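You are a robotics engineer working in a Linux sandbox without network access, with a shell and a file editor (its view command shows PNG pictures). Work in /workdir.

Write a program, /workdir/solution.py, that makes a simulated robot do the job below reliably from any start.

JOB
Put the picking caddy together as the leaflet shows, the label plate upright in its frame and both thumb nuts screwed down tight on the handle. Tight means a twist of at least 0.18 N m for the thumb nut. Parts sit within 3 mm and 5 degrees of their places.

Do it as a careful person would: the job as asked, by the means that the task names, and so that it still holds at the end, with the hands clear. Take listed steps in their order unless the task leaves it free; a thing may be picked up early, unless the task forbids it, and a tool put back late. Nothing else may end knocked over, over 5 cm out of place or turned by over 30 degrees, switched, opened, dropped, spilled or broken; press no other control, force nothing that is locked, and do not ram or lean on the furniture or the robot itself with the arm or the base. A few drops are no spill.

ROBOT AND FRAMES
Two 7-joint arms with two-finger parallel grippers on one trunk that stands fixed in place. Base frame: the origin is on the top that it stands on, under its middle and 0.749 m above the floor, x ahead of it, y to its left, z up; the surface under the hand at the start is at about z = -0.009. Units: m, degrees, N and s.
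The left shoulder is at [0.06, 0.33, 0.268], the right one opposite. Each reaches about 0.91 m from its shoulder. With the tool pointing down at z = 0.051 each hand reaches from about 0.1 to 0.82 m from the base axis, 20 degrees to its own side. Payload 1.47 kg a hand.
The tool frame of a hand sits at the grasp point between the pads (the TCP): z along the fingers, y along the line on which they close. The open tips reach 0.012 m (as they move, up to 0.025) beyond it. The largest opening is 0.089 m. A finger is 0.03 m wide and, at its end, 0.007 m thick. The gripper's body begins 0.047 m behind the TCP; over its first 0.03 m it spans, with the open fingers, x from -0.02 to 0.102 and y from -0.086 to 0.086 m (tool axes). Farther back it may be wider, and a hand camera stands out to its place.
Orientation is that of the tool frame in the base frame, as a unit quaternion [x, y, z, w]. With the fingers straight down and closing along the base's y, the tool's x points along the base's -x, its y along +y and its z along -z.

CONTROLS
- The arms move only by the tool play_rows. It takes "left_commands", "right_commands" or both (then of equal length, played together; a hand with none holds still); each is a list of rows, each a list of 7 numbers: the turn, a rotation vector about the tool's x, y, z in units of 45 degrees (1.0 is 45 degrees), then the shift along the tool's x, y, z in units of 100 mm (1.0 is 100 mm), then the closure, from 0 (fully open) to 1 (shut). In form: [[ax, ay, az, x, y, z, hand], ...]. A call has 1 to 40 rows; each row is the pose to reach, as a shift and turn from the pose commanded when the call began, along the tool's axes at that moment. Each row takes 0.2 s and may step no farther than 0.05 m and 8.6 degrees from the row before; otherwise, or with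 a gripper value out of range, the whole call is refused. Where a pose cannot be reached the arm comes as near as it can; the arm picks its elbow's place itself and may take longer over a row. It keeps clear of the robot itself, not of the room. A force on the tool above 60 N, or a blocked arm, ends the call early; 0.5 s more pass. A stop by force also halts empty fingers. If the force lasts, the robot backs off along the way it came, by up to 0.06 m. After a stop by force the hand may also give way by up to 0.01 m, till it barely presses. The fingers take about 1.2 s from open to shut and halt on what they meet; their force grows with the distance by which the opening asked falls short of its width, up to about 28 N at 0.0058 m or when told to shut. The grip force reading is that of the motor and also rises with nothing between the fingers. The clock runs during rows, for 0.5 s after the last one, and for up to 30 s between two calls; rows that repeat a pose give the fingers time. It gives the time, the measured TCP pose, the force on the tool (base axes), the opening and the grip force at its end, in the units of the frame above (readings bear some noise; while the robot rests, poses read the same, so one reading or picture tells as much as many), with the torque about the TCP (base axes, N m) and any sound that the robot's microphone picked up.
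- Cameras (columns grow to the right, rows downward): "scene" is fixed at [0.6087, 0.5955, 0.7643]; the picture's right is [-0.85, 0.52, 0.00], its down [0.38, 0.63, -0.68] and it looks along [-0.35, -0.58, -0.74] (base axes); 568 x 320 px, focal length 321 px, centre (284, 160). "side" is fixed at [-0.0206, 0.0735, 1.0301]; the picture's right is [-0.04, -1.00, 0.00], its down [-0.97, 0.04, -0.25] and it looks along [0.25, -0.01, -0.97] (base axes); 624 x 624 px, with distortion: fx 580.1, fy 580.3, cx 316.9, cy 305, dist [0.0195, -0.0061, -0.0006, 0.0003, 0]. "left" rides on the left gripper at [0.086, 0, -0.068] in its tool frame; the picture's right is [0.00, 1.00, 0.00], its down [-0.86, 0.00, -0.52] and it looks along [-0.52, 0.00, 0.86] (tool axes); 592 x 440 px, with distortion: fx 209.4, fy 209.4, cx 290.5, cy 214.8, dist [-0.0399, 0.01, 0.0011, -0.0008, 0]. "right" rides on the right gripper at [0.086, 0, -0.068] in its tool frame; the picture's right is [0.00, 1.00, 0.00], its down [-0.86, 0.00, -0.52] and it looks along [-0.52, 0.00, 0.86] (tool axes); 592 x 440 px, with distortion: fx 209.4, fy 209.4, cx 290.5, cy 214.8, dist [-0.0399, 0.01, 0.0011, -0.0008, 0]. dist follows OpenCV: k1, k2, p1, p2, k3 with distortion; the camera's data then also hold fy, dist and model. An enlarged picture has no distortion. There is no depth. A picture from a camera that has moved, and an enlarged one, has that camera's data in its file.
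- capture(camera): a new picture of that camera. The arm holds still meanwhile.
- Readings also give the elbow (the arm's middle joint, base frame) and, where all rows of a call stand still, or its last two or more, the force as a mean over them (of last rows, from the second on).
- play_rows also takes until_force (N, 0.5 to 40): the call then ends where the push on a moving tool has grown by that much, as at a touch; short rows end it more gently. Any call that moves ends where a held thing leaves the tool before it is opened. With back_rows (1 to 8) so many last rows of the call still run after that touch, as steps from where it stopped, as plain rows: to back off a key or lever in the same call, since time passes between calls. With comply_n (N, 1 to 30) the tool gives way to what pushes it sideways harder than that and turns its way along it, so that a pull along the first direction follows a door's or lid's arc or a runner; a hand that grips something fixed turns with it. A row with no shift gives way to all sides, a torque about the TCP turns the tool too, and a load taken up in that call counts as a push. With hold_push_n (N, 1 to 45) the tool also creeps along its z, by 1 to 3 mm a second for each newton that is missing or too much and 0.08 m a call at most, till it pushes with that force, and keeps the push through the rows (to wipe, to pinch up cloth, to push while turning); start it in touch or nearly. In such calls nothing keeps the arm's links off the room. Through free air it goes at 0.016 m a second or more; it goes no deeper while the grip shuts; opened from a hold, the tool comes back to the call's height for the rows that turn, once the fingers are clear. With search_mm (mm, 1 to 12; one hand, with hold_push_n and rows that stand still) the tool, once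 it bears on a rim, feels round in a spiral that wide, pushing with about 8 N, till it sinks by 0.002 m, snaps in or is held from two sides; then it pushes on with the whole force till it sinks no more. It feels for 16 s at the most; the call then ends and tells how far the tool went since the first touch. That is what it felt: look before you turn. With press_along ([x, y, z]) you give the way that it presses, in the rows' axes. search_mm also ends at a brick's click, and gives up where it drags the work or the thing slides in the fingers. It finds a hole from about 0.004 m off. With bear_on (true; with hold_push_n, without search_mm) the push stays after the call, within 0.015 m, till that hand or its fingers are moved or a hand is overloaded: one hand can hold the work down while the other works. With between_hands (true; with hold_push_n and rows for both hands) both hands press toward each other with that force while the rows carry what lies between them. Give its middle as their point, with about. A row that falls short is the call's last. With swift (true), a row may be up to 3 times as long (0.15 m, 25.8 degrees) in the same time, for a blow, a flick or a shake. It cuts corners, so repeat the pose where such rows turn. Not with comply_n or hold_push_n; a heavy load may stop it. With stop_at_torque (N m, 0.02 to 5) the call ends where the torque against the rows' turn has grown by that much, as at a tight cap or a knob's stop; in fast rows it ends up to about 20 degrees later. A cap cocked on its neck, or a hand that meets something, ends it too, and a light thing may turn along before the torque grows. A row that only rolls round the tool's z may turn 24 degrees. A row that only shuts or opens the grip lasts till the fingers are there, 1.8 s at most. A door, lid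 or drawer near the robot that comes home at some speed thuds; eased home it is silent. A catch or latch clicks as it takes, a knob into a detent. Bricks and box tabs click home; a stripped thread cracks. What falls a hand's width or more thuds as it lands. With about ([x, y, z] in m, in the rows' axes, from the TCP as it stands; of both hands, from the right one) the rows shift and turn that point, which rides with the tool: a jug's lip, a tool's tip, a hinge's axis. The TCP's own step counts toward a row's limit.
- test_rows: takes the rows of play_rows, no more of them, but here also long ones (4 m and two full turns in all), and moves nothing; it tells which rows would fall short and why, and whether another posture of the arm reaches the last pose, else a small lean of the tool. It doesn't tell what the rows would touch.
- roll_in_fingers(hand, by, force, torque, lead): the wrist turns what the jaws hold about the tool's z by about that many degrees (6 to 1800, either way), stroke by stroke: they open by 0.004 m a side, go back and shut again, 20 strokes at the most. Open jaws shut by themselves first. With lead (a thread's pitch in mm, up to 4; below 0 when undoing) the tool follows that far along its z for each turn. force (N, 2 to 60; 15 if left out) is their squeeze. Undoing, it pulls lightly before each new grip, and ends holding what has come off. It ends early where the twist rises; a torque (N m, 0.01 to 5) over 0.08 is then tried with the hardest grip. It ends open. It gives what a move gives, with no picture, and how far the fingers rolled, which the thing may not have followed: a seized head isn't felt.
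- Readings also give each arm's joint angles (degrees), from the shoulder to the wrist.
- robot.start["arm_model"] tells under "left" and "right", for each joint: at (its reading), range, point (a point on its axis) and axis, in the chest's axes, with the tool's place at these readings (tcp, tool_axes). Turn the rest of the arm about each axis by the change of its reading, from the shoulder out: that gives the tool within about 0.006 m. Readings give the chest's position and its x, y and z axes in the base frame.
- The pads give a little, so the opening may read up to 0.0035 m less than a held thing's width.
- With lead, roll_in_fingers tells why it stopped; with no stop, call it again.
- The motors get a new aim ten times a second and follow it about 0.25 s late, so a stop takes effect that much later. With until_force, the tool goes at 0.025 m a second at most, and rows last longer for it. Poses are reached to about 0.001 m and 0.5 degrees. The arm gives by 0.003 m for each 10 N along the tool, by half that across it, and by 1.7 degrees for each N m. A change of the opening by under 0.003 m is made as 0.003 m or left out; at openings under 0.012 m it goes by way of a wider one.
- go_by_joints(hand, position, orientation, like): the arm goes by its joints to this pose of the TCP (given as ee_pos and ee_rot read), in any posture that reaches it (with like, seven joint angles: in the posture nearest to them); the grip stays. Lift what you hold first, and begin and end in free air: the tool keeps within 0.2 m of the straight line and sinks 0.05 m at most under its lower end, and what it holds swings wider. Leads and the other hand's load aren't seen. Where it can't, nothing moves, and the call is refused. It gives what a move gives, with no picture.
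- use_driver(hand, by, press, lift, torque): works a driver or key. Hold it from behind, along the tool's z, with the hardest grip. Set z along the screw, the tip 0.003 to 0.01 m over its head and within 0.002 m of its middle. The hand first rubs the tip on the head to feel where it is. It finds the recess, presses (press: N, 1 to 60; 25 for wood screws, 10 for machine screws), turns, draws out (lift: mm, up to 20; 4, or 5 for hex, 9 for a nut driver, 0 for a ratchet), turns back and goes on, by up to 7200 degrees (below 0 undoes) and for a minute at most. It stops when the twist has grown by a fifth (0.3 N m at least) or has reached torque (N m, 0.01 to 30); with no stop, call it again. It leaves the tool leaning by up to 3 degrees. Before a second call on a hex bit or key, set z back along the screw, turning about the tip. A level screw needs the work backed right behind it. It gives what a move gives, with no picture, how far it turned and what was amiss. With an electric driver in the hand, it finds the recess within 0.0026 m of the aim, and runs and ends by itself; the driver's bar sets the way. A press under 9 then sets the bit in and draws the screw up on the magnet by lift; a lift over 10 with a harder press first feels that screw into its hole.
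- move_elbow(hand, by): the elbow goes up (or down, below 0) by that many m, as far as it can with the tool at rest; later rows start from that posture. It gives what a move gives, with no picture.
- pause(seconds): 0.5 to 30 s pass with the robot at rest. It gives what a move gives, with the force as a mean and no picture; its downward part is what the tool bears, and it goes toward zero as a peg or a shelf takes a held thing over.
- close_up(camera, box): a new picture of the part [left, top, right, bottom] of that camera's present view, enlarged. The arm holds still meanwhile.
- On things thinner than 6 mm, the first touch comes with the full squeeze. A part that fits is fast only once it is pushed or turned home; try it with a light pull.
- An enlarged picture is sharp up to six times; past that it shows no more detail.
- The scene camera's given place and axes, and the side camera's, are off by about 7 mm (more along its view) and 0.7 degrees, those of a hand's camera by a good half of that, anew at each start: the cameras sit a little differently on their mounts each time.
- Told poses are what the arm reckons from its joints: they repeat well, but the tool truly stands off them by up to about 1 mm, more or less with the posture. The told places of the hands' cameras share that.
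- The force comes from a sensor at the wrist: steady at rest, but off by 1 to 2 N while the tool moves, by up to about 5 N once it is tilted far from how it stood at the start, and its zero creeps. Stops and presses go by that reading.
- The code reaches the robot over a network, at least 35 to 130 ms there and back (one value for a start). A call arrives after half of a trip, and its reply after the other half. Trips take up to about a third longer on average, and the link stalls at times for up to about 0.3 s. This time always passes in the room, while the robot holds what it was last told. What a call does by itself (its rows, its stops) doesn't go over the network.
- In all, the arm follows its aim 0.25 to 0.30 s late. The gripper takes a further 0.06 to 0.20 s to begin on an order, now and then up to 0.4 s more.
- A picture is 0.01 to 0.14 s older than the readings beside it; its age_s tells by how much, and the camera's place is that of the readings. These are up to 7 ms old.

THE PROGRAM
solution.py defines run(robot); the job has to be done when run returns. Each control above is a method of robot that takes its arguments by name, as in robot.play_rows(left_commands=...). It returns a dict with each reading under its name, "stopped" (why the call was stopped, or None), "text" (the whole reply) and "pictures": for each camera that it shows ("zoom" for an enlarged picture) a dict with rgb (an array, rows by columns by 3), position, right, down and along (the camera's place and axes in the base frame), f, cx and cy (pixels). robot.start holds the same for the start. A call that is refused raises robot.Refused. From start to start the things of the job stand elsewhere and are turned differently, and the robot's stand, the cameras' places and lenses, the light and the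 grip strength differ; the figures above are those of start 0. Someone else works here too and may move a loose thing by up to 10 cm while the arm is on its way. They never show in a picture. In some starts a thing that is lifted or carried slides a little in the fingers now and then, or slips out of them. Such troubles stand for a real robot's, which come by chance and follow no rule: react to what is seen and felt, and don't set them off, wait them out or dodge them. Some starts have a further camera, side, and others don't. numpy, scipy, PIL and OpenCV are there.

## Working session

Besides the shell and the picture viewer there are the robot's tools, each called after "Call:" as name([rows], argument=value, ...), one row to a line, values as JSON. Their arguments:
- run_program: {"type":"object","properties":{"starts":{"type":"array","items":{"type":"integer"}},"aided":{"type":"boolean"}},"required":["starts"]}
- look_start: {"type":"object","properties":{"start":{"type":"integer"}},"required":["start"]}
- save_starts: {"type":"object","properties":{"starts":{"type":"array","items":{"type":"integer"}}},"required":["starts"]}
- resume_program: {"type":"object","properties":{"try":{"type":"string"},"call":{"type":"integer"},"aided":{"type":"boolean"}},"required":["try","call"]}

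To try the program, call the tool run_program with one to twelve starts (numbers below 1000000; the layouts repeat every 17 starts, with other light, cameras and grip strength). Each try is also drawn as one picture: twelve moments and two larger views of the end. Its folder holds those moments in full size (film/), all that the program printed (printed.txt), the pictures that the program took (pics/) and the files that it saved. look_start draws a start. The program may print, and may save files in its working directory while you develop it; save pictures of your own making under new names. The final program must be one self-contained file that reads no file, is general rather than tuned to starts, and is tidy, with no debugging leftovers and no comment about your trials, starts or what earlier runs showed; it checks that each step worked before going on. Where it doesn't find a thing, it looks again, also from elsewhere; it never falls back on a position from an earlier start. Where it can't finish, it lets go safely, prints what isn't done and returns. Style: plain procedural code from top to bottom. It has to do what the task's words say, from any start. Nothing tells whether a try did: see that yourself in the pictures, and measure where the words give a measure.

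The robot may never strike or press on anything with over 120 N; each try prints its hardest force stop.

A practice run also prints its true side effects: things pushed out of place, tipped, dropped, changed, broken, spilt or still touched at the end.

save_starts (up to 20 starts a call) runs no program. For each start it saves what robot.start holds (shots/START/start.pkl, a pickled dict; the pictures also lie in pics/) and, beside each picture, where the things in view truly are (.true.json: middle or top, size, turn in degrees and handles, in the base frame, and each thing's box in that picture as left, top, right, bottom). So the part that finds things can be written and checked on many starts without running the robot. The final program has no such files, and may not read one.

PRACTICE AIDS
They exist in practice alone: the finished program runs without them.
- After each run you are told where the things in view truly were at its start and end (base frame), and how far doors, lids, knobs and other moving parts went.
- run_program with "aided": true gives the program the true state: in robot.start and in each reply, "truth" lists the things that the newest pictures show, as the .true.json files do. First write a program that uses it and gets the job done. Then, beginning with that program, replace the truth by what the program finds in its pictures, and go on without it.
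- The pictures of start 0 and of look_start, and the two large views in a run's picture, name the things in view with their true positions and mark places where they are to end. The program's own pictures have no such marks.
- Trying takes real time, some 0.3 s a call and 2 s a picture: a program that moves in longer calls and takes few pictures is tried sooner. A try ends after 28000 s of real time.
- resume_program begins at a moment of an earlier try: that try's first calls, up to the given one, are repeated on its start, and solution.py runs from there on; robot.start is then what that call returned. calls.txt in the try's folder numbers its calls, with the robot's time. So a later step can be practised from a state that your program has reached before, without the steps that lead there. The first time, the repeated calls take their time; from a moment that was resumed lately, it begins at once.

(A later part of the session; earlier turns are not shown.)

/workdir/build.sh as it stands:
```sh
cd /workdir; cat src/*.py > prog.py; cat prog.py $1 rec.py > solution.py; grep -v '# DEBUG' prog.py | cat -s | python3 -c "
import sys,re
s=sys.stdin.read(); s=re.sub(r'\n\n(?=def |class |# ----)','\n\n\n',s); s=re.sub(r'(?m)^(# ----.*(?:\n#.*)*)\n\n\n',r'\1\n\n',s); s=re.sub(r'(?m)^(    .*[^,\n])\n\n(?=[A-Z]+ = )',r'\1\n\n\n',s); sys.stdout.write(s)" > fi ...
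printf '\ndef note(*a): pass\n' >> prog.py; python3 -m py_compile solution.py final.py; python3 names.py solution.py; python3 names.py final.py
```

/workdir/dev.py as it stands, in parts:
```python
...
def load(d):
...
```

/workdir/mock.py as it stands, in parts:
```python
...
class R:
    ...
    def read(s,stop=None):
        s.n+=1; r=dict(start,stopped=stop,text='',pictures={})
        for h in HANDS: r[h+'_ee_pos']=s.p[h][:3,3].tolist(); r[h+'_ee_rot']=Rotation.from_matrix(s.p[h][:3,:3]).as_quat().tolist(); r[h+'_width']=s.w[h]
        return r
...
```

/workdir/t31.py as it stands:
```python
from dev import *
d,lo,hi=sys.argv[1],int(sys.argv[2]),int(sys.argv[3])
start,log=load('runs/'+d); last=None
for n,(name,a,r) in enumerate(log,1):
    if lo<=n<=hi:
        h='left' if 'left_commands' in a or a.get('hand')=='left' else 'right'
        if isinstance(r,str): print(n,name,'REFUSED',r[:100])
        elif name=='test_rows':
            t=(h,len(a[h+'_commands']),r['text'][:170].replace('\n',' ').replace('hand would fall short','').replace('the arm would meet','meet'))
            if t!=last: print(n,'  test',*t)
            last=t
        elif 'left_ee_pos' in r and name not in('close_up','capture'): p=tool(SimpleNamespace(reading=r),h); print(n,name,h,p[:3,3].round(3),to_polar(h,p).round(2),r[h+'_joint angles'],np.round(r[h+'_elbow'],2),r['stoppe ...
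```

```bash
cd /workdir && python3 t31.py 024_start14 933 962 | cut -c1-260; python3 - <<'E'
from dev import *
start,log=load('runs/024_start14')
for n in (956,957,960):
    print(log[n-1][0], log[n-1][2]['text'][:700]); 
    a=log[n-1][1]; print(np.round(a.get('right_commands',a.get('left_commands'))[-3:],2))
E
grep -h "play  " runs/02[0-4]*/log.txt | cut -c1-100 | head -40
```

```text
933 play_rows right [ 0.559 -0.266  0.207] [  0.5    7.37   0.21 156.08  -0.02  -0.11] [-18.6, 8.1, 27.3, 111.7, -4.4, 61.0, 27.2] [ 0.15 -0.33  0.55] None
934 play_rows right [ 0.559 -0.266  0.207] [  0.5    7.37   0.21 156.08  -0.02  -0.11] [-18.6, 8.1, 27.3, 111.7, -4.4, 61.0, 27.2] [ 0.15 -0.33  0.55] None
935   test right 2 every row is in reach
936 play_rows right [ 0.562 -0.23   0.248] [  0.51  11.25   0.25 198.91  -0.11  -0.03] [-18.1, 8.5, 31.4, 104.6, -4.9, 68.1, -15.4] [ 0.15 -0.33  0.55] None
938   test right 3 every row is in reach
939 play_rows right [ 0.479 -0.274  0.248] [  0.42   7.67   0.25 262.49   0.     0.  ] [-23.9, -11.2, 29.6, 124.0, 5.9, 65.9, -87.4] [ 0.06 -0.3   0.56] None
941   test right 5 every row is in reach
942 play_rows right [ 0.479 -0.258  0.248] [ 0.43  9.81  0.25 80.35 -0.    0.  ] [-42.4, -14.2, 48.2, 123.3, 11.5, 66.7, 90.1] [ 0.06 -0.28  0.56] None
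944   test right 3 every row is in reach
945 play_rows right [ 0.563 -0.301  0.248] [  0.5    3.28   0.25 146.6   -0.08   0.14] [-40.2, 8.3, 46.1, 106.4, -6.5, 68.1, 38.1] [ 0.14 -0.35  0.55] None
947   test right 4 every row is in reach
948 play_rows right [ 0.502 -0.255  0.197] [  0.45   9.66   0.2  260.5   -0.24  -0.08] [-47.3, -3.8, 56.2, 124.7, 3.5, 57.4, -83.3] [ 0.1  -0.31  0.56] None
950   test right 6 every row is in reach
951 play_rows right [ 0.503 -0.209  0.196] [ 0.46 15.24  0.2  74.93 -0.08  0.08] [-52.6, 0.1, 68.0, 122.3, -0.2, 57.9, 105.4] [ 0.11 -0.32  0.56] None
953   test right 4 every row is in reach
954 play_rows right [ 0.556 -0.253  0.196] [  0.5    8.83   0.2  141.15  -0.11   0.03] [-51.1, 17.0, 65.2, 112.3, -17.7, 61.6, 51.8] [ 0.16 -0.38  0.54] None
957 play_rows right [ 0.662 -0.189  0.215] [  0.62  13.17   0.22 136.7   -0.01  -0.47] [-23.6, 42.3, 56.4, 76.9, -35.0, 78.4, 62.3] [ 0.28 -0.38  0.47] None
958 move_elbow right [ 0.663 -0.189  0.215] [  0.62  13.17   0.22 136.81   0.07  -0.61] [-8.5, 33.1, 30.5, 78.2, -17.0, 72.7, 52.7] [ 0.26 -0.33  0.49] None
959   test right 5 every row is in reach
960 play_rows right [ 0.561 -0.23   0.231] [  0.51  11.31   0.23 198.71   0.26   0.78] [-21.7, 9.9, 35.3, 106.2, -5.8, 66.5, -14.4] [ 0.16 -0.34  0.55] None
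961   test right 2 every row is in reach
962 play_rows right [ 0.562 -0.23   0.248] [  0.51  11.24   0.25 198.78  -0.06   0.22] [-21.6, 9.1, 35.2, 104.4, -5.7, 68.4, -14.6] [ 0.15 -0.33  0.55] None
test_rows every row is in reach
[[ 0.   -0.   -0.    0.4  -0.9  -1.7   0.  ]
 [ 0.   -0.   -0.    0.59 -1.08 -0.3   0.  ]
 [ 0.   -0.   -0.    0.59 -1.08 -0.    0.  ]]
play_rows clock: 1372.8
left_ee_pos: [0.1897, 0.6875, 0.3185]
left_ee_rot: [0.819, 0.573, 0.0, 0.003]
left_force: [0.4, 0.2, 0.1]
left_ft_torque: [0.0, 0.07, 0.0]
left_width: 0.0179
left_grip_force: 0.0
left_joint angles: [-37.6, -21.8, -26.9, 121.1, -9.7, 78.9, 9.1]
left_elbow: [-0.0059, 0.3089, 0.557]
right_ee_pos: [0.662, -0.1891, 0.2151]
right_ee_rot: [0.966, -0.26, 0.004, -0.001]
right_force: [-5.5, -4.6, 28.1]
right_ft_torque: [-0.03, 0.48, 0.08]
right_width: 0.0888
right_grip_force: 0.0
right_joint angles: [-23.6, 42.3, 56.4, 76.9, -35.0, 78.4, 62.3]
right_elbow: [0.2781, -0.378, 0.4651]
right joints allow a turn about the tool's z of: [120.0, -250.0]
chest position: [-0.0001, 0.0, 0.2679]
ches
[[ 0.   -0.   -0.    0.59 -1.08 -0.3   0.  ]
 [ 0.   -0.   -0.    0.59 -1.08 -0.    0.  ]
 [ 0.   -0.   -0.    0.59 -1.08 -0.    0.  ]]
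play_rows clock: 1378.8
left_ee_pos: [0.1898, 0.6875, 0.3184]
left_ee_rot: [0.819, 0.573, -0.001, 0.002]
left_force: [0.5, 0.2, 0.1]
left_ft_torque: [0.0, 0.07, 0.0]
left_width: 0.0179
left_grip_force: 0.0
left_joint angles: [-37.6, -21.8, -26.9, 121.1, -9.7, 78.9, 9.1]
left_elbow: [-0.0059, 0.3089, 0.557]
right_ee_pos: [0.5606, -0.2299, 0.2312]
right_ee_rot: [0.966, 0.259, -0.006, -0.004]
right_force: [-0.4, -0.5, 0.6]
right_ft_torque: [0.04, -0.04, 0.04]
right_width: 0.0888
right_grip_force: 0.0
right_joint angles: [-21.7, 9.9, 35.3, 106.2, -5.8, 66.5, -14.4]
right_elbow: [0.1569, -0.3361, 0.5489]
right joints allow a turn about the tool's z of: [190.0, -190.0]
chest position: [0.0, 0.0, 0.2679]
che
[[-0.   -0.01 -1.33 -0.66  0.85 -0.64  0.  ]
 [-0.   -0.01 -1.33 -0.66  0.85 -0.34  0.  ]
 [-0.   -0.01 -1.33 -0.66  0.85 -0.34  0.  ]]
[90]    play  3.7 0.1 [0.0, -0.7, 4.7] 0.004 []
[92]    play  3.3 0.2 [0.0, 0.1, 0.0] 0.0189 []
[432]    play  3.9 0.4 [0.1, 0.1, 0.1] 0.0356 []
[191]    play  62.7 0.7 [-1.0, 13.3, 5.8] 0.0032 []
[193]    play  7.6 1.0 [-0.4, -0.3, 0.0] 0.018 []
[241]    play  12.2 0.2 [0.0, -0.4, 2.6] 0.0028 []
[357]    play  5.8 1.1 [0.3, 0.0, -0.4] 0.036 []
[416]    play  5.3 1.0 [2.6, -0.9, 3.7] 0.0264 []
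[190]    play  62.9 0.7 [-6.4, 4.6, 4.7] 0.0029 []
[192]    play  5.5 0.4 [0.0, -0.1, -0.1] 0.018 []
[300]    play  3.1 0.2 [-0.1, 0.1, 0.1] 0.018 []
[91]    play  3.2 0.4 [-0.5, -0.5, 4.6] 0.004 []
[256]    play  27.7 0.4 [1.0, 0.1, 3.3] 0.0026 []
[432]    play  3.3 1.4 [-2.4, -5.2, 9.4] 0.0184 []
[433]    play  3.3 1.3 [-1.8, -2.7, 0.4] 0.0164 []
[601]    play  4.3 0.9 [-5.6, 7.8, 5.9] 0.0265 []
[603]    play  5.4 0.5 [-0.9, -0.3, 0.3] 0.0356 []
[229]    play  3.5 0.2 [-0.6, 1.3, 5.3] 0.0029 []
[231]    play  3.3 0.1 [-0.8, -0.7, 0.4] 0.0179 []
[249]    play  3.2 0.3 [-0.7, -0.8, 0.3] 0.0179 []
[508]    play  4.8 0.6 [0.5, -0.4, 0.0] 0.0349 []
[127]    play  62.4 1.7 [-2.8, -0.3, 11.1] 0.0032 []
[129]    play  5.3 0.6 [0.2, -0.1, -0.1] 0.0181 []
[90]    play  3.5 0.2 [-0.5, 0.3, 5.3] 0.0039 []
[92]    play  3.6 0.2 [0.0, 0.0, 0.2] 0.0187 []
[130]    play  63.5 0.3 [0.9, 3.8, 8.1] 0.0028 []
[132]    play  4.2 0.4 [-0.5, 0.1, -0.1] 0.018 []
[947]    play  3.1 0.0 [0.0, 0.1, 0.3] 0.0888 []
[191]    play  63.1 1.4 [6.1, -3.0, 10.8] 0.0029 []
[193]    play  6.9 0.6 [0.0, 0.2, -0.4] 0.018 []
[201]    play  3.2 0.2 [0.2, 0.3, -0.3] 0.018 []
[268]    play  3.1 0.3 [0.0, 0.0, 0.0] 0.018 []
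[513]    play  22.2 0.1 [-0.1, 0.1, -0.6] 0.0 []
[128]    play  63.2 0.3 [9.5, -9.0, 7.5] 0.0032 []
[130]    play  8.0 1.1 [-0.1, -0.2, -0.2] 0.018 []
[196]    play  63.7 0.9 [3.4, -3.3, 10.3] 0.0029 []
[198]    play  9.2 0.6 [0.1, -0.2, 0.1] 0.018 []
[264]    play  27.5 1.2 [3.1, 0.7, 6.4] 0.0032 []
[266]    play  5.6 0.5 [-0.7, -0.4, -0.2] 0.018 []
[257]    play  3.3 0.3 [-0.1, 0.6, 5.9] 0.0029 []
```

```bash
cd /workdir && head -16 runs/024_start14/log.txt | cut -c1-200; ls runs/024_start14/film; ls shots/14 shots/14/pics 2>/dev/null; python3 - <<'E'
from dev import *
start,log=load('runs/024_start14')
for t in start['truth']: print(t['name'],np.round(t['centre'],3) if 'centre' in t else t, t.get('turn'), t.get('size'))
E
```

```text
[34] marks 214 [0.1 1.2 1.3] [-0.08  0.09  0.07]
[64] marks 374 [-1.3  0.1 -0.2] [-0.2  -0.16  0.63]
[64] found tub [ 0.2909  0.0102 -0.0056] 6.9 
[64] found leaflet [ 0.5831  0.013  -0.0051] -90.7 
[64] found divider [0.3091 0.3609 0.0019] 7.2 
[64] found divider [0.3272 0.2116 0.0027] 7.4 
[64] found divider [0.3213 0.2616 0.0029] 7.3 
[64] found divider [0.3152 0.3112 0.0017] 7.3 
[64] found label [0.2114 0.2533 0.0004] 99.1 
[64] found partition [ 0.4228 -0.2509  0.0012] 96.7 
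[64] found handle [ 0.3211 -0.4061 -0.0029] 13.1 
[64] found nut [ 0.2799 -0.2627 -0.0028] 0.7 
[64] found nut [ 0.5582 -0.2656 -0.0035] 4.4 
[64] table -0.0036 [-2.1 -1.5  0.5  1.3  1.5  0.3 -1.  -0.2  0.7  0.8  0.1]
[68]  plan partition right seat0.1 [  0.37  12.3    0.07 264.36   0.    -0.  ] [  0.41  55.83   0.07 221.05  -0.    -0.  ] 1 0.004 [ 0.  0. 67.]
[78]   refit partition  4 [-0.1  0.2  0.3] [-0.   0.   0.2] 0.77 0.89
00_0s.png
01_63s.png
02_129s.png
03_213s.png
04_310s.png
05_493s.png
06_684s.png
07_1000s.png
08_1171s.png
09_1444s.png
10_1692s.png
11_2046s.png
shots/14:
pics
start.pkl

shots/14/pics:
000_left.json
000_left.png
000_left.true.json
000_right.json
000_right.png
000_right.true.json
000_scene.json
000_scene.png
000_scene.true.json
000_side.json
000_side.png
000_side.true.json
long partition [ 0.423 -0.251  0.036] None [0.196, 0.014, 0.067]
short divider [0.309 0.36  0.034] None [0.074, 0.003, 0.064]
short divider [0.315 0.31  0.034] None [0.074, 0.003, 0.064]
short divider [0.321 0.261 0.034] None [0.074, 0.003, 0.064]
short divider [0.327 0.211 0.034] None [0.074, 0.003, 0.064]
label plate [0.211 0.253 0.027] None [0.061, 0.003, 0.05]
carry handle [ 0.322 -0.406  0.029] None [0.248, 0.026, 0.064]
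thumb nut [ 0.558 -0.265  0.005] None [0.029, 0.029, 0.016]
thumb nut [ 0.28  -0.262  0.005] None [0.029, 0.029, 0.016]
leaflet [0.582 0.013 0.13 ] None [0.42, 0.193, 0.265]
caddy tub [0.287 0.01  0.042] None [0.25, 0.168, 0.09]
```

View /workdir/runs/024_start14/film.png

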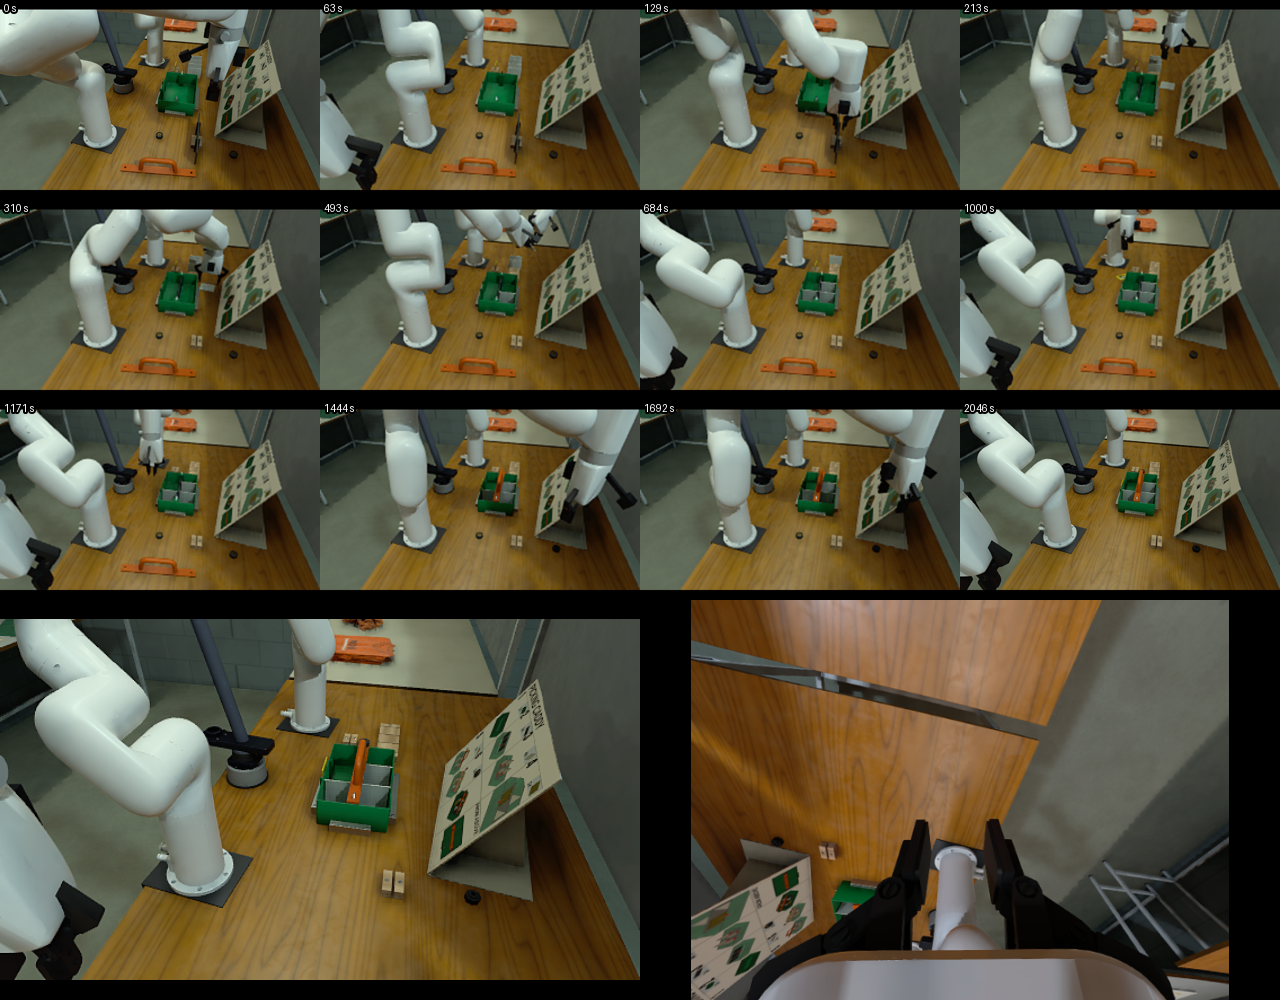

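```bash
cd /workdir && awk -F'[][]' '$2>=200 && $2<=700' runs/024_start5/log.txt | head -50 | cut -c1-200; python3 t31.py 024_start5 255 275 | cut -c1-260; awk -F'[][]' '$2>=1325 && $2<=1420' runs/024_start5/log.txt | head -40 | cut -c1-200
```

```text
[202]   refit tub  2 [-1.8 -0.1 -0. ] [-0.  -0.  -0.1] 0.64 0.9
[204]   refit divider held 2 [-0.   0.3 -0. ] [ 0.  0. -0.] 0.61 0.43
[205]   spy hover [-0.6 -0.4  1.2] tilt 0 in tub [-37.5 -42.3 125.9]
[206]   down [-1.5  0.4  3.3] [-0.1, 0.3, 1.2] [-0.03, -0.02, 0.0]
[213]   refit divider  2 [-0.6 -0.2  0.1] [ 0.  -0.  -0.2] 0.85 0.76
[214]   spy in [-0.6 -0.4  1.2] tilt 0 in tub [-38.5 -42.3  34.9]
[214] DONE divider
[217]  plan divider left seat0.0 [  0.28  10.54   0.07 172.44   0.    -0.  ] [  0.33 -37.11   0.07 219.88  -0.     0.  ] 1 0.003 [ 0.  0. 64.]
[225]   refit divider  2 [ 0.   0.2 -0.6] [-0.  -0.  -0.4] 0.72 0.98
[227]   gripped 0.0028 [-0.1, 0.7, 0.9] [-0.3 -0.3  0.5]
[230]    DROP 7 17
[231] Setback with the divider: it slipped out of the fingers
[244]   search [ 0.4   0.22 -0.  ] 4 [0.48, 0.44, 0.35]
[257]   verify [0.538 0.244 0.001] 4 [0.69, 0.51]
[257]   located (0.54,0.24,0.00)t90/0.69
[261]  nudge divider left 6.9 [  0.53  -7.04   0.02 292.04 -48.3  -12.94] [-0.029 -0.008]
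[265]   touch [ 0.2 -0.   3.7] [-0.7, -0.5, 0.8]
[266]   pushed [0.5 0.5 5.1] [0.2, -0.3, 2.9]
[271]    play  12.6 1.9 [-0.9, -2.4, 17.5] 0.086 []
[271] Setback with the divider: the arm fell short
[273]    play  4.9 0.3 [-1.1, -3.4, 24.2] 0.0833 []
[276]    play  8.2 1.0 [8.3, 3.5, 30.3] 0.0768 []
[279]    play  22.4 2.4 [-0.2, 0.8, 0.3] 0.0888 []
[279] Setback with the divider: the arm fell short
[291]   search [ 0.51  0.24 -0.  ] 4 [0.39, 0.37, 0.33]
[303]   verify [0.345 0.367 0.025] 4 [0.2, 0.18]
[317]   search [ 0.62  0.25 -0.  ] 4 [0.37, 0.37, 0.3]
[329]   verify [0.454 0.217 0.001] 4 [0.33, 0.23]
[341]   search [ 0.36  0.25 -0.  ] 4 [0.47, 0.42, 0.35]
[353]   verify [ 0.457  0.218 -0.003] 4 [0.33, 0.3]
[366]   search [ 0.62  0.   -0.  ] 4 [0.27, 0.24, 0.24]
[378]   search [ 0.36  0.   -0.  ] 4 [0.44, 0.34, 0.33]
[390]   verify [0.251 0.056 0.037] 4 [0.23, 0.16]
[403]   search [ 0.62  0.5  -0.  ] 4 [0.32, 0.31, 0.27]
[416]   search [ 0.36  0.5  -0.  ] 4 [0.51, 0.43, 0.4]
[429]   verify [0.338 0.298 0.018] 4 [0.26, 0.2]
[441]   search [ 0.1   0.25 -0.  ] 4 [0.53, 0.49, 0.47]
[453]   verify [0.109 0.301 0.   ] 4 [0.53, 0.48]
[453]   located (0.11,0.30,0.00)t91/0.53
[482]  nudge divider left 25.4 [  0.12 -56.05   0.03 161.05  33.81   9.06] [-0.008  0.029]
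[486]   touch [ 0.8 -0.1 -0.5] [0.2, 0.0, 0.3]
[487]   pushed [ 0.3 -0.7 -0.1] [0.0, 0.0, 0.0]
[518]   search [ 0.1   0.33 -0.  ] 4 [0.57, 0.55, 0.49]
[530]   verify [0.109 0.301 0.   ] 4 [0.5, 0.46]
[530]   located (0.11,0.30,0.00)t91/0.50
[639]  nudge divider left 30.6 [  0.12 -56.06   0.03 161.06  33.81   9.06] [-0.008  0.029]
[643]   touch [ 0.1 -0.2 -0.8] [-0.7, 0.1, 0.6]
[644]   pushed [ 0.5  0.1 -0.1] [-0.5, 0.2, -0.3]
[675]   search [ 0.1   0.33 -0.  ] 4 [0.51, 0.51, 0.5]
[687]   verify [0.109 0.301 0.   ] 4 [0.52, 0.48]
255 play_rows left [0.539 0.308 0.227] [  0.48  -2.61   0.23 272.36 -19.95   0.12] [1.2, 3.3, -7.4, 114.5, 22.2, 66.2, 73.7] [0.13 0.34 0.56] None
256 play_rows left [0.538 0.308 0.227] [  0.48  -2.6    0.23 272.35 -19.87   0.04] [1.2, 3.2, -7.4, 114.6, 22.1, 66.2, 73.8] [0.13 0.34 0.56] None
258 play_rows left [0.538 0.308 0.227] [  0.48  -2.6    0.23 272.35 -19.87   0.04] [1.2, 3.2, -7.4, 114.6, 22.1, 66.2, 73.8] [0.13 0.34 0.56] None
259   test left 1 every row is in reach
260   test left 3 every row is in reach
261   test left 7 every row is in reach
262   test left 3 every row is in reach
263 play_rows left [0.579 0.284 0.167] [  0.52  -5.07   0.17 289.79 -48.53 -12.93] [-6.0, 14.9, -7.3, 118.5, 61.5, 63.8, 53.9] [0.18 0.35 0.54] None
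264 play_rows left [0.579 0.283 0.045] [  0.52  -5.13   0.04 289.84 -48.51 -13.1 ] [-7.2, 30.2, -4.8, 117.4, 70.3, 57.4, 39.4] [0.25 0.36 0.5 ] None
265 play_rows left [0.584 0.265 0.028] [  0.53  -7.03   0.03 292.01 -48.36 -12.68] [-5.9, 32.8, -3.5, 116.3, 72.4, 55.2, 39.0] [0.26 0.35 0.49] stopped in row 20 (left hand): the force on the tool changed
266 play_rows left [0.556 0.258 0.029] [  0.5   -8.27   0.03 293.34 -48.42 -12.99] [-5.8, 29.0, -2.9, 122.7, 74.3, 54.0, 36.2] [0.25 0.35 0.5 ] None
267 play_rows left [0.55  0.277 0.05 ] [  0.49  -6.22   0.05 291.39 -48.46 -12.87] [-7.0, 25.5, -4.6, 123.9, 71.0, 56.3, 38.1] [0.23 0.36 0.51] None
268 play_rows left [0.551 0.275 0.127] [  0.49  -6.35   0.13 291.5  -48.31 -12.92] [-6.3, 14.9, -5.7, 125.4, 64.9, 59.7, 48.0] [0.18 0.35 0.54] None
269 play_rows left [0.551 0.275 0.127] [  0.49  -6.35   0.13 291.5  -48.22 -12.99] [-6.3, 14.8, -5.7, 125.4, 64.8, 59.7, 48.1] [0.18 0.35 0.54] None
270   test left 4 every row is in reach
271 play_rows left [0.515 0.268 0.261] [  0.46  -7.72   0.26 217.62  -1.28  -1.41] [3.0, -4.3, 4.1, 116.6, 1.5, 66.0, 36.4] [0.09 0.32 0.56] None
272   test left 2 every row is in reach
273 play_rows left [0.515 0.272 0.254] [  0.46  -7.32   0.25 217.34   0.09  -0.33] [2.9, -3.2, 4.3, 116.4, 0.2, 66.6, 37.2] [0.1  0.32 0.56] None
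275   test left 3 every row is in reach
[1334]   refit label held 2 [1.5 0.2 5.6] [ 0.   1.1 -0.6] 0.71 0.97
[1336]  plan label right seat1.3 [  0.58  58.71   0.23 121.62  50.02   0.38] [  0.44  70.21   0.09 202.61  -0.     0.  ] 1 0.003 [ 0.  0. 50.]
[1343]   refit label held 2 [-0.5  0.7 -0.7] [-0.3 -0.2 -0.2] 0.82 0.97
[1345]   gripped 0.0028 [-0.1, 1.0, -0.9] [ 0.4 -0.3 -0.5]
[1355]   refit tub  4 [-1.7 -0.5 -0. ] [-0.   0.  -0.6] 0.31 0.95
[1356]   refit label held 1 [ 0.   0.1 -0. ] [0. 0. 0.] 0.54 0.71
[1357]   spy hover [ 0.3  0.3 -2.5] tilt 0 in tub [-79.6  -0.3 120.9]
[1358]   down [ 0.9  0.2 23.8] [0.6, 1.2, 0.3] [-0.14, -0.06, 0.04]
[1359]   feel [-2.2 -2.9 -2.3] [-0.3, 1.8, 0.0]
[1366]   refit label  2 [ 0.9 -3.2  4.7] [0.  0.  0.5] 0.54 0.95
[1367]   spy in [-3.2 -0.1  5.8] tilt 0 in tub [-79.6  -2.3  57.9]
[1370]  plan label right seat1.9 [  0.44  70.04   0.1  202.7    7.99   0.38] [  0.43  70.39   0.1  201.87   7.99   0.32] 1 0.003 [ 0.  0. 50.]
[1377]   refit label  2 [ 0.3 -2.8 -6.8] [0.  0.  0.1] 0.77 0.97
[1379]   gripped 0.0028 [-0.3, 1.6, -1.0] [-0.3 -0.1  0. ]
[1386]   refit tub  4 [ 0.8 -0.3 -0. ] [-0.   0.   0.9] 0.44 0.94
[1387]   refit label held 1 [ 0.  -0.4 -0. ] [ 0. -0.  0.] 0.58 0.83
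[1388]   spy hover [-0.2 -0.9 -0.7] tilt 0 in tub [-84.3   1.4 119.9]
[1389]   down [ 0.1 -0.9 -2.1] [1.7, 0.6, 2.7] [-0.16, -0.11, -0.04]
[1396]   refit label  2 [-1.  -0.3 -9.1] [ 0.  -0.  -0.3] 0.59 0.48
[1397]   spy in [ 3.3  2.2 -7.6] tilt 1 in tub [-80.3   1.2  57.9]
[1400]  plan label right seat2.7 [  0.43  70.18   0.08 202.62  -0.     0.  ] [  0.43  70.26   0.09 202.86  -0.     0.  ] 1 0.003 [ 0.  0. 50.]
[1408]   refit label  2 [ 2.4 -1.5  0.1] [0.  0.  0.1] 0.56 0.96
[1410]   gripped 0.0055 [3.4, 1.4, -2.1] [ 0.  -0.8 -0.4]
[1412] Setback with the label: the fingers did not get it
[1415]  plan label right seat5.4 [  0.43  69.86   0.09 203.01  -7.99  -0.4 ] [  0.43  70.31   0.1  202.82  -7.99  -0.44] 1 0.003 [ 0.  0. 50.]
```

```bash
cd /workdir && cat dev.py | head -60; python3 - <<'E'
import glob,re
import numpy as np
from collections import defaultdict
E=defaultdict(list)
for d in sorted(glob.glob('runs/0[12][0-9]_*')):
    if int(d[5:8])<16: continue
    try: L=open(d+'/log.txt').read().split('\n')
    except: continue
    for a,b in zip(L,L[1:]):
        if 'spy in' in b and 'refit' in a:
            kind=a.split()[2]
            f=np.array(re.findall(r'\[([^\]]*)\]',a)[1].split(),float); s=[np.array(x.split(),float) for x in re.findall(r'\[([^\]]*)\]',b)[1:]]
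            E[kind].append(f[2])
            if kind!='nut' and (abs(f[2])>2.2 or abs(f[1])>3): print(d[5:],a[:90],b[6:])
for k,v in E.items(): print(k,len(v),np.percentile(v,[0,5,50,95,100]))
E
```

```text
import sys,pickle,glob,os,time,importlib
import numpy as np, cv2
from PIL import Image
os.system('sh /workdir/build.sh')
import prog; from prog import *
from orth import sheet
np.set_printoptions(suppress=True,linewidth=200,precision=4)
def load(d):
    start,log=pickle.load(open(d+'/rec.pkl','rb'))
    files=sorted((f for f in glob.glob(d+'/pics/*.png') if not os.path.basename(f).startswith('000_')),key=lambda f:int(os.path.basename(f).split('_')[0])); k=0
    for name,a,r in log:
        if isinstance(r,dict):
            for c,p in r['pictures'].items(): p['file']=files[k]; k+=1
    for c,p in start['pictures'].items():
        p['file']=d+'/pics/000_%s.png'%c
        if os.path.exists(p['file']): p['rgb']=np.array(Image.open(p['file']).convert('RGB'))
    return start,log
def pic(p):
    p=dict(p); p['rgb']=np.array(Image.open(p['file']).convert('RGB')); return p
def raw_views(d,corr=None,calls=None):
    start,log=load(d); job=SimpleNamespace(reading=start); out=[]
    for n,(name,a,r) in enumerate(log):
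        if not isinstance(r,dict): continue
        if 'left_ee_pos' in r: job.reading=r
        for c,p in r['pictures'].items():
            h=a['camera']
            if calls is not None and n+1 not in calls: continue
            v=make_view(pic(p),tool(job,h),job.reading[h+'_width'],np.eye(4) if corr is None else corr[h]); v.hand=h; v.call=n+1; v.truth=r.get('truth'); out.append(v)
    return out
def draw(v,items,scale=1,boxes=(),gain=1.3):
    im=cv2.resize((255*(v.rgb/255)**(1/gain)).astype(np.uint8),None,fx=scale,fy=scale,interpolation=cv2.INTER_CUBIC)
    for k,(e,T) in enumerate(items):
        if isinstance(e,str): e=SHAPES[e].edges
        for p in outline(v,e,T,boxes)[2]: cv2.circle(im,tuple(np.round(((p+.5)*scale-.5)*16).astype(int).tolist()),20,[(255,0,255),(0,255,255),(255,0,0)][k%3],-1,cv2.LINE_AA,4)
    cv2.putText(im,str(getattr(v,'call','')),(4,14),0,0.5,(255,255,255),1)
    return im
NAMES={'caddy tub':'tub','long partition':'partition','short divider':'divider','label plate':'label','carry handle':'handle','thumb nut':'nut','leaflet':'leaflet'}
def truth(s):
    import json; out={}
    for f in glob.glob('/workdir/shots/%d/pics/*.true.json'%(s%17)):
        for t in json.load(open(f))['things']:
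            n=NAMES[t['name']]; T=shift(*t['centre'][:2],t['foot_top_z'][0])@turn(z=t['yaw'])
            if n=='tub': T=T@turn(z=90)@shift(0.0035)
            out[n,tuple(t['centre'])]=T
    res={}
    for (n,_),T in out.items(): res.setdefault(n,[]).append(T)
    if 'tub' not in res: res['tub']=[res['partition'][0]@turn(z=90)@shift(-0.1,0.275,-0.005)]
    return res
def corr_of(d):
    import re
    L=[l for l in open(d+'/log.txt') if 'marks' in l]; c={}
    for h,l in zip(HANDS,L):
        a,b=[np.array(x.split(),float) for x in re.findall(r'\[([-\d\. ]+)\]',l)[1:]]; c[h]=nudged(np.eye(4),np.r_[a*1e-3,np.radians(b)])
    return c
def refits(d,kinds):
    N=[n for n in pickle.load(open(d+'/notes.pkl','rb')) if n[1]=='refit']; 
    V={v.call:v for v in raw_views(d,corr_of(d),{c for n in N if n[2] in kinds for c in range(n[0]-n[4]+1,n[0]+1)})}
    out=[]
    for k,n in enumerate(N):
        if n[2] in kinds: out.append(SimpleNamespace(call=n[0],kind=n[2],hand=n[3],views=[V[c] for c in range(n[0]-n[4]+1,n[0]+1) if c in V],before=n[5],pose=n[6],tub=n[7],boxes=n[8],prev=N[k-1][2],d=d))
020_start23 [198]   refit divider  2 [-0.   1.6 -8.3] [-0.  -0.   0.4] 0.71 0.61   spy in [-0.4  4.3 -7.9] tilt 0 in tub [39.1 39.4 35.7]
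024_start5 [1366]   refit label  2 [ 0.9 -3.2  4.7] [0.  0.  0.5] 0.54 0.95    spy in [-3.2 -0.1  5.8] tilt 0 in tub [-79.6  -2.3  57.9]
024_start5 [1396]   refit label  2 [-1.  -0.3 -9.1] [ 0.  -0.  -0.3] 0.59 0.48    spy in [ 3.3  2.2 -7.6] tilt 1 in tub [-80.3   1.2  57.9]
partition 61 [-2.  -1.6 -0.1  0.9  2.1]
divider 237 [-8.3  -1.32 -0.2   1.    2.2 ]
label 55 [-9.1 -1.3 -0.2  0.8  4.7]
handle 56 [-1.4   -1.     0.     1.625  1.7  ]
nut 190 [-1.4   -0.9    1.3    7.155  8.1  ]
```

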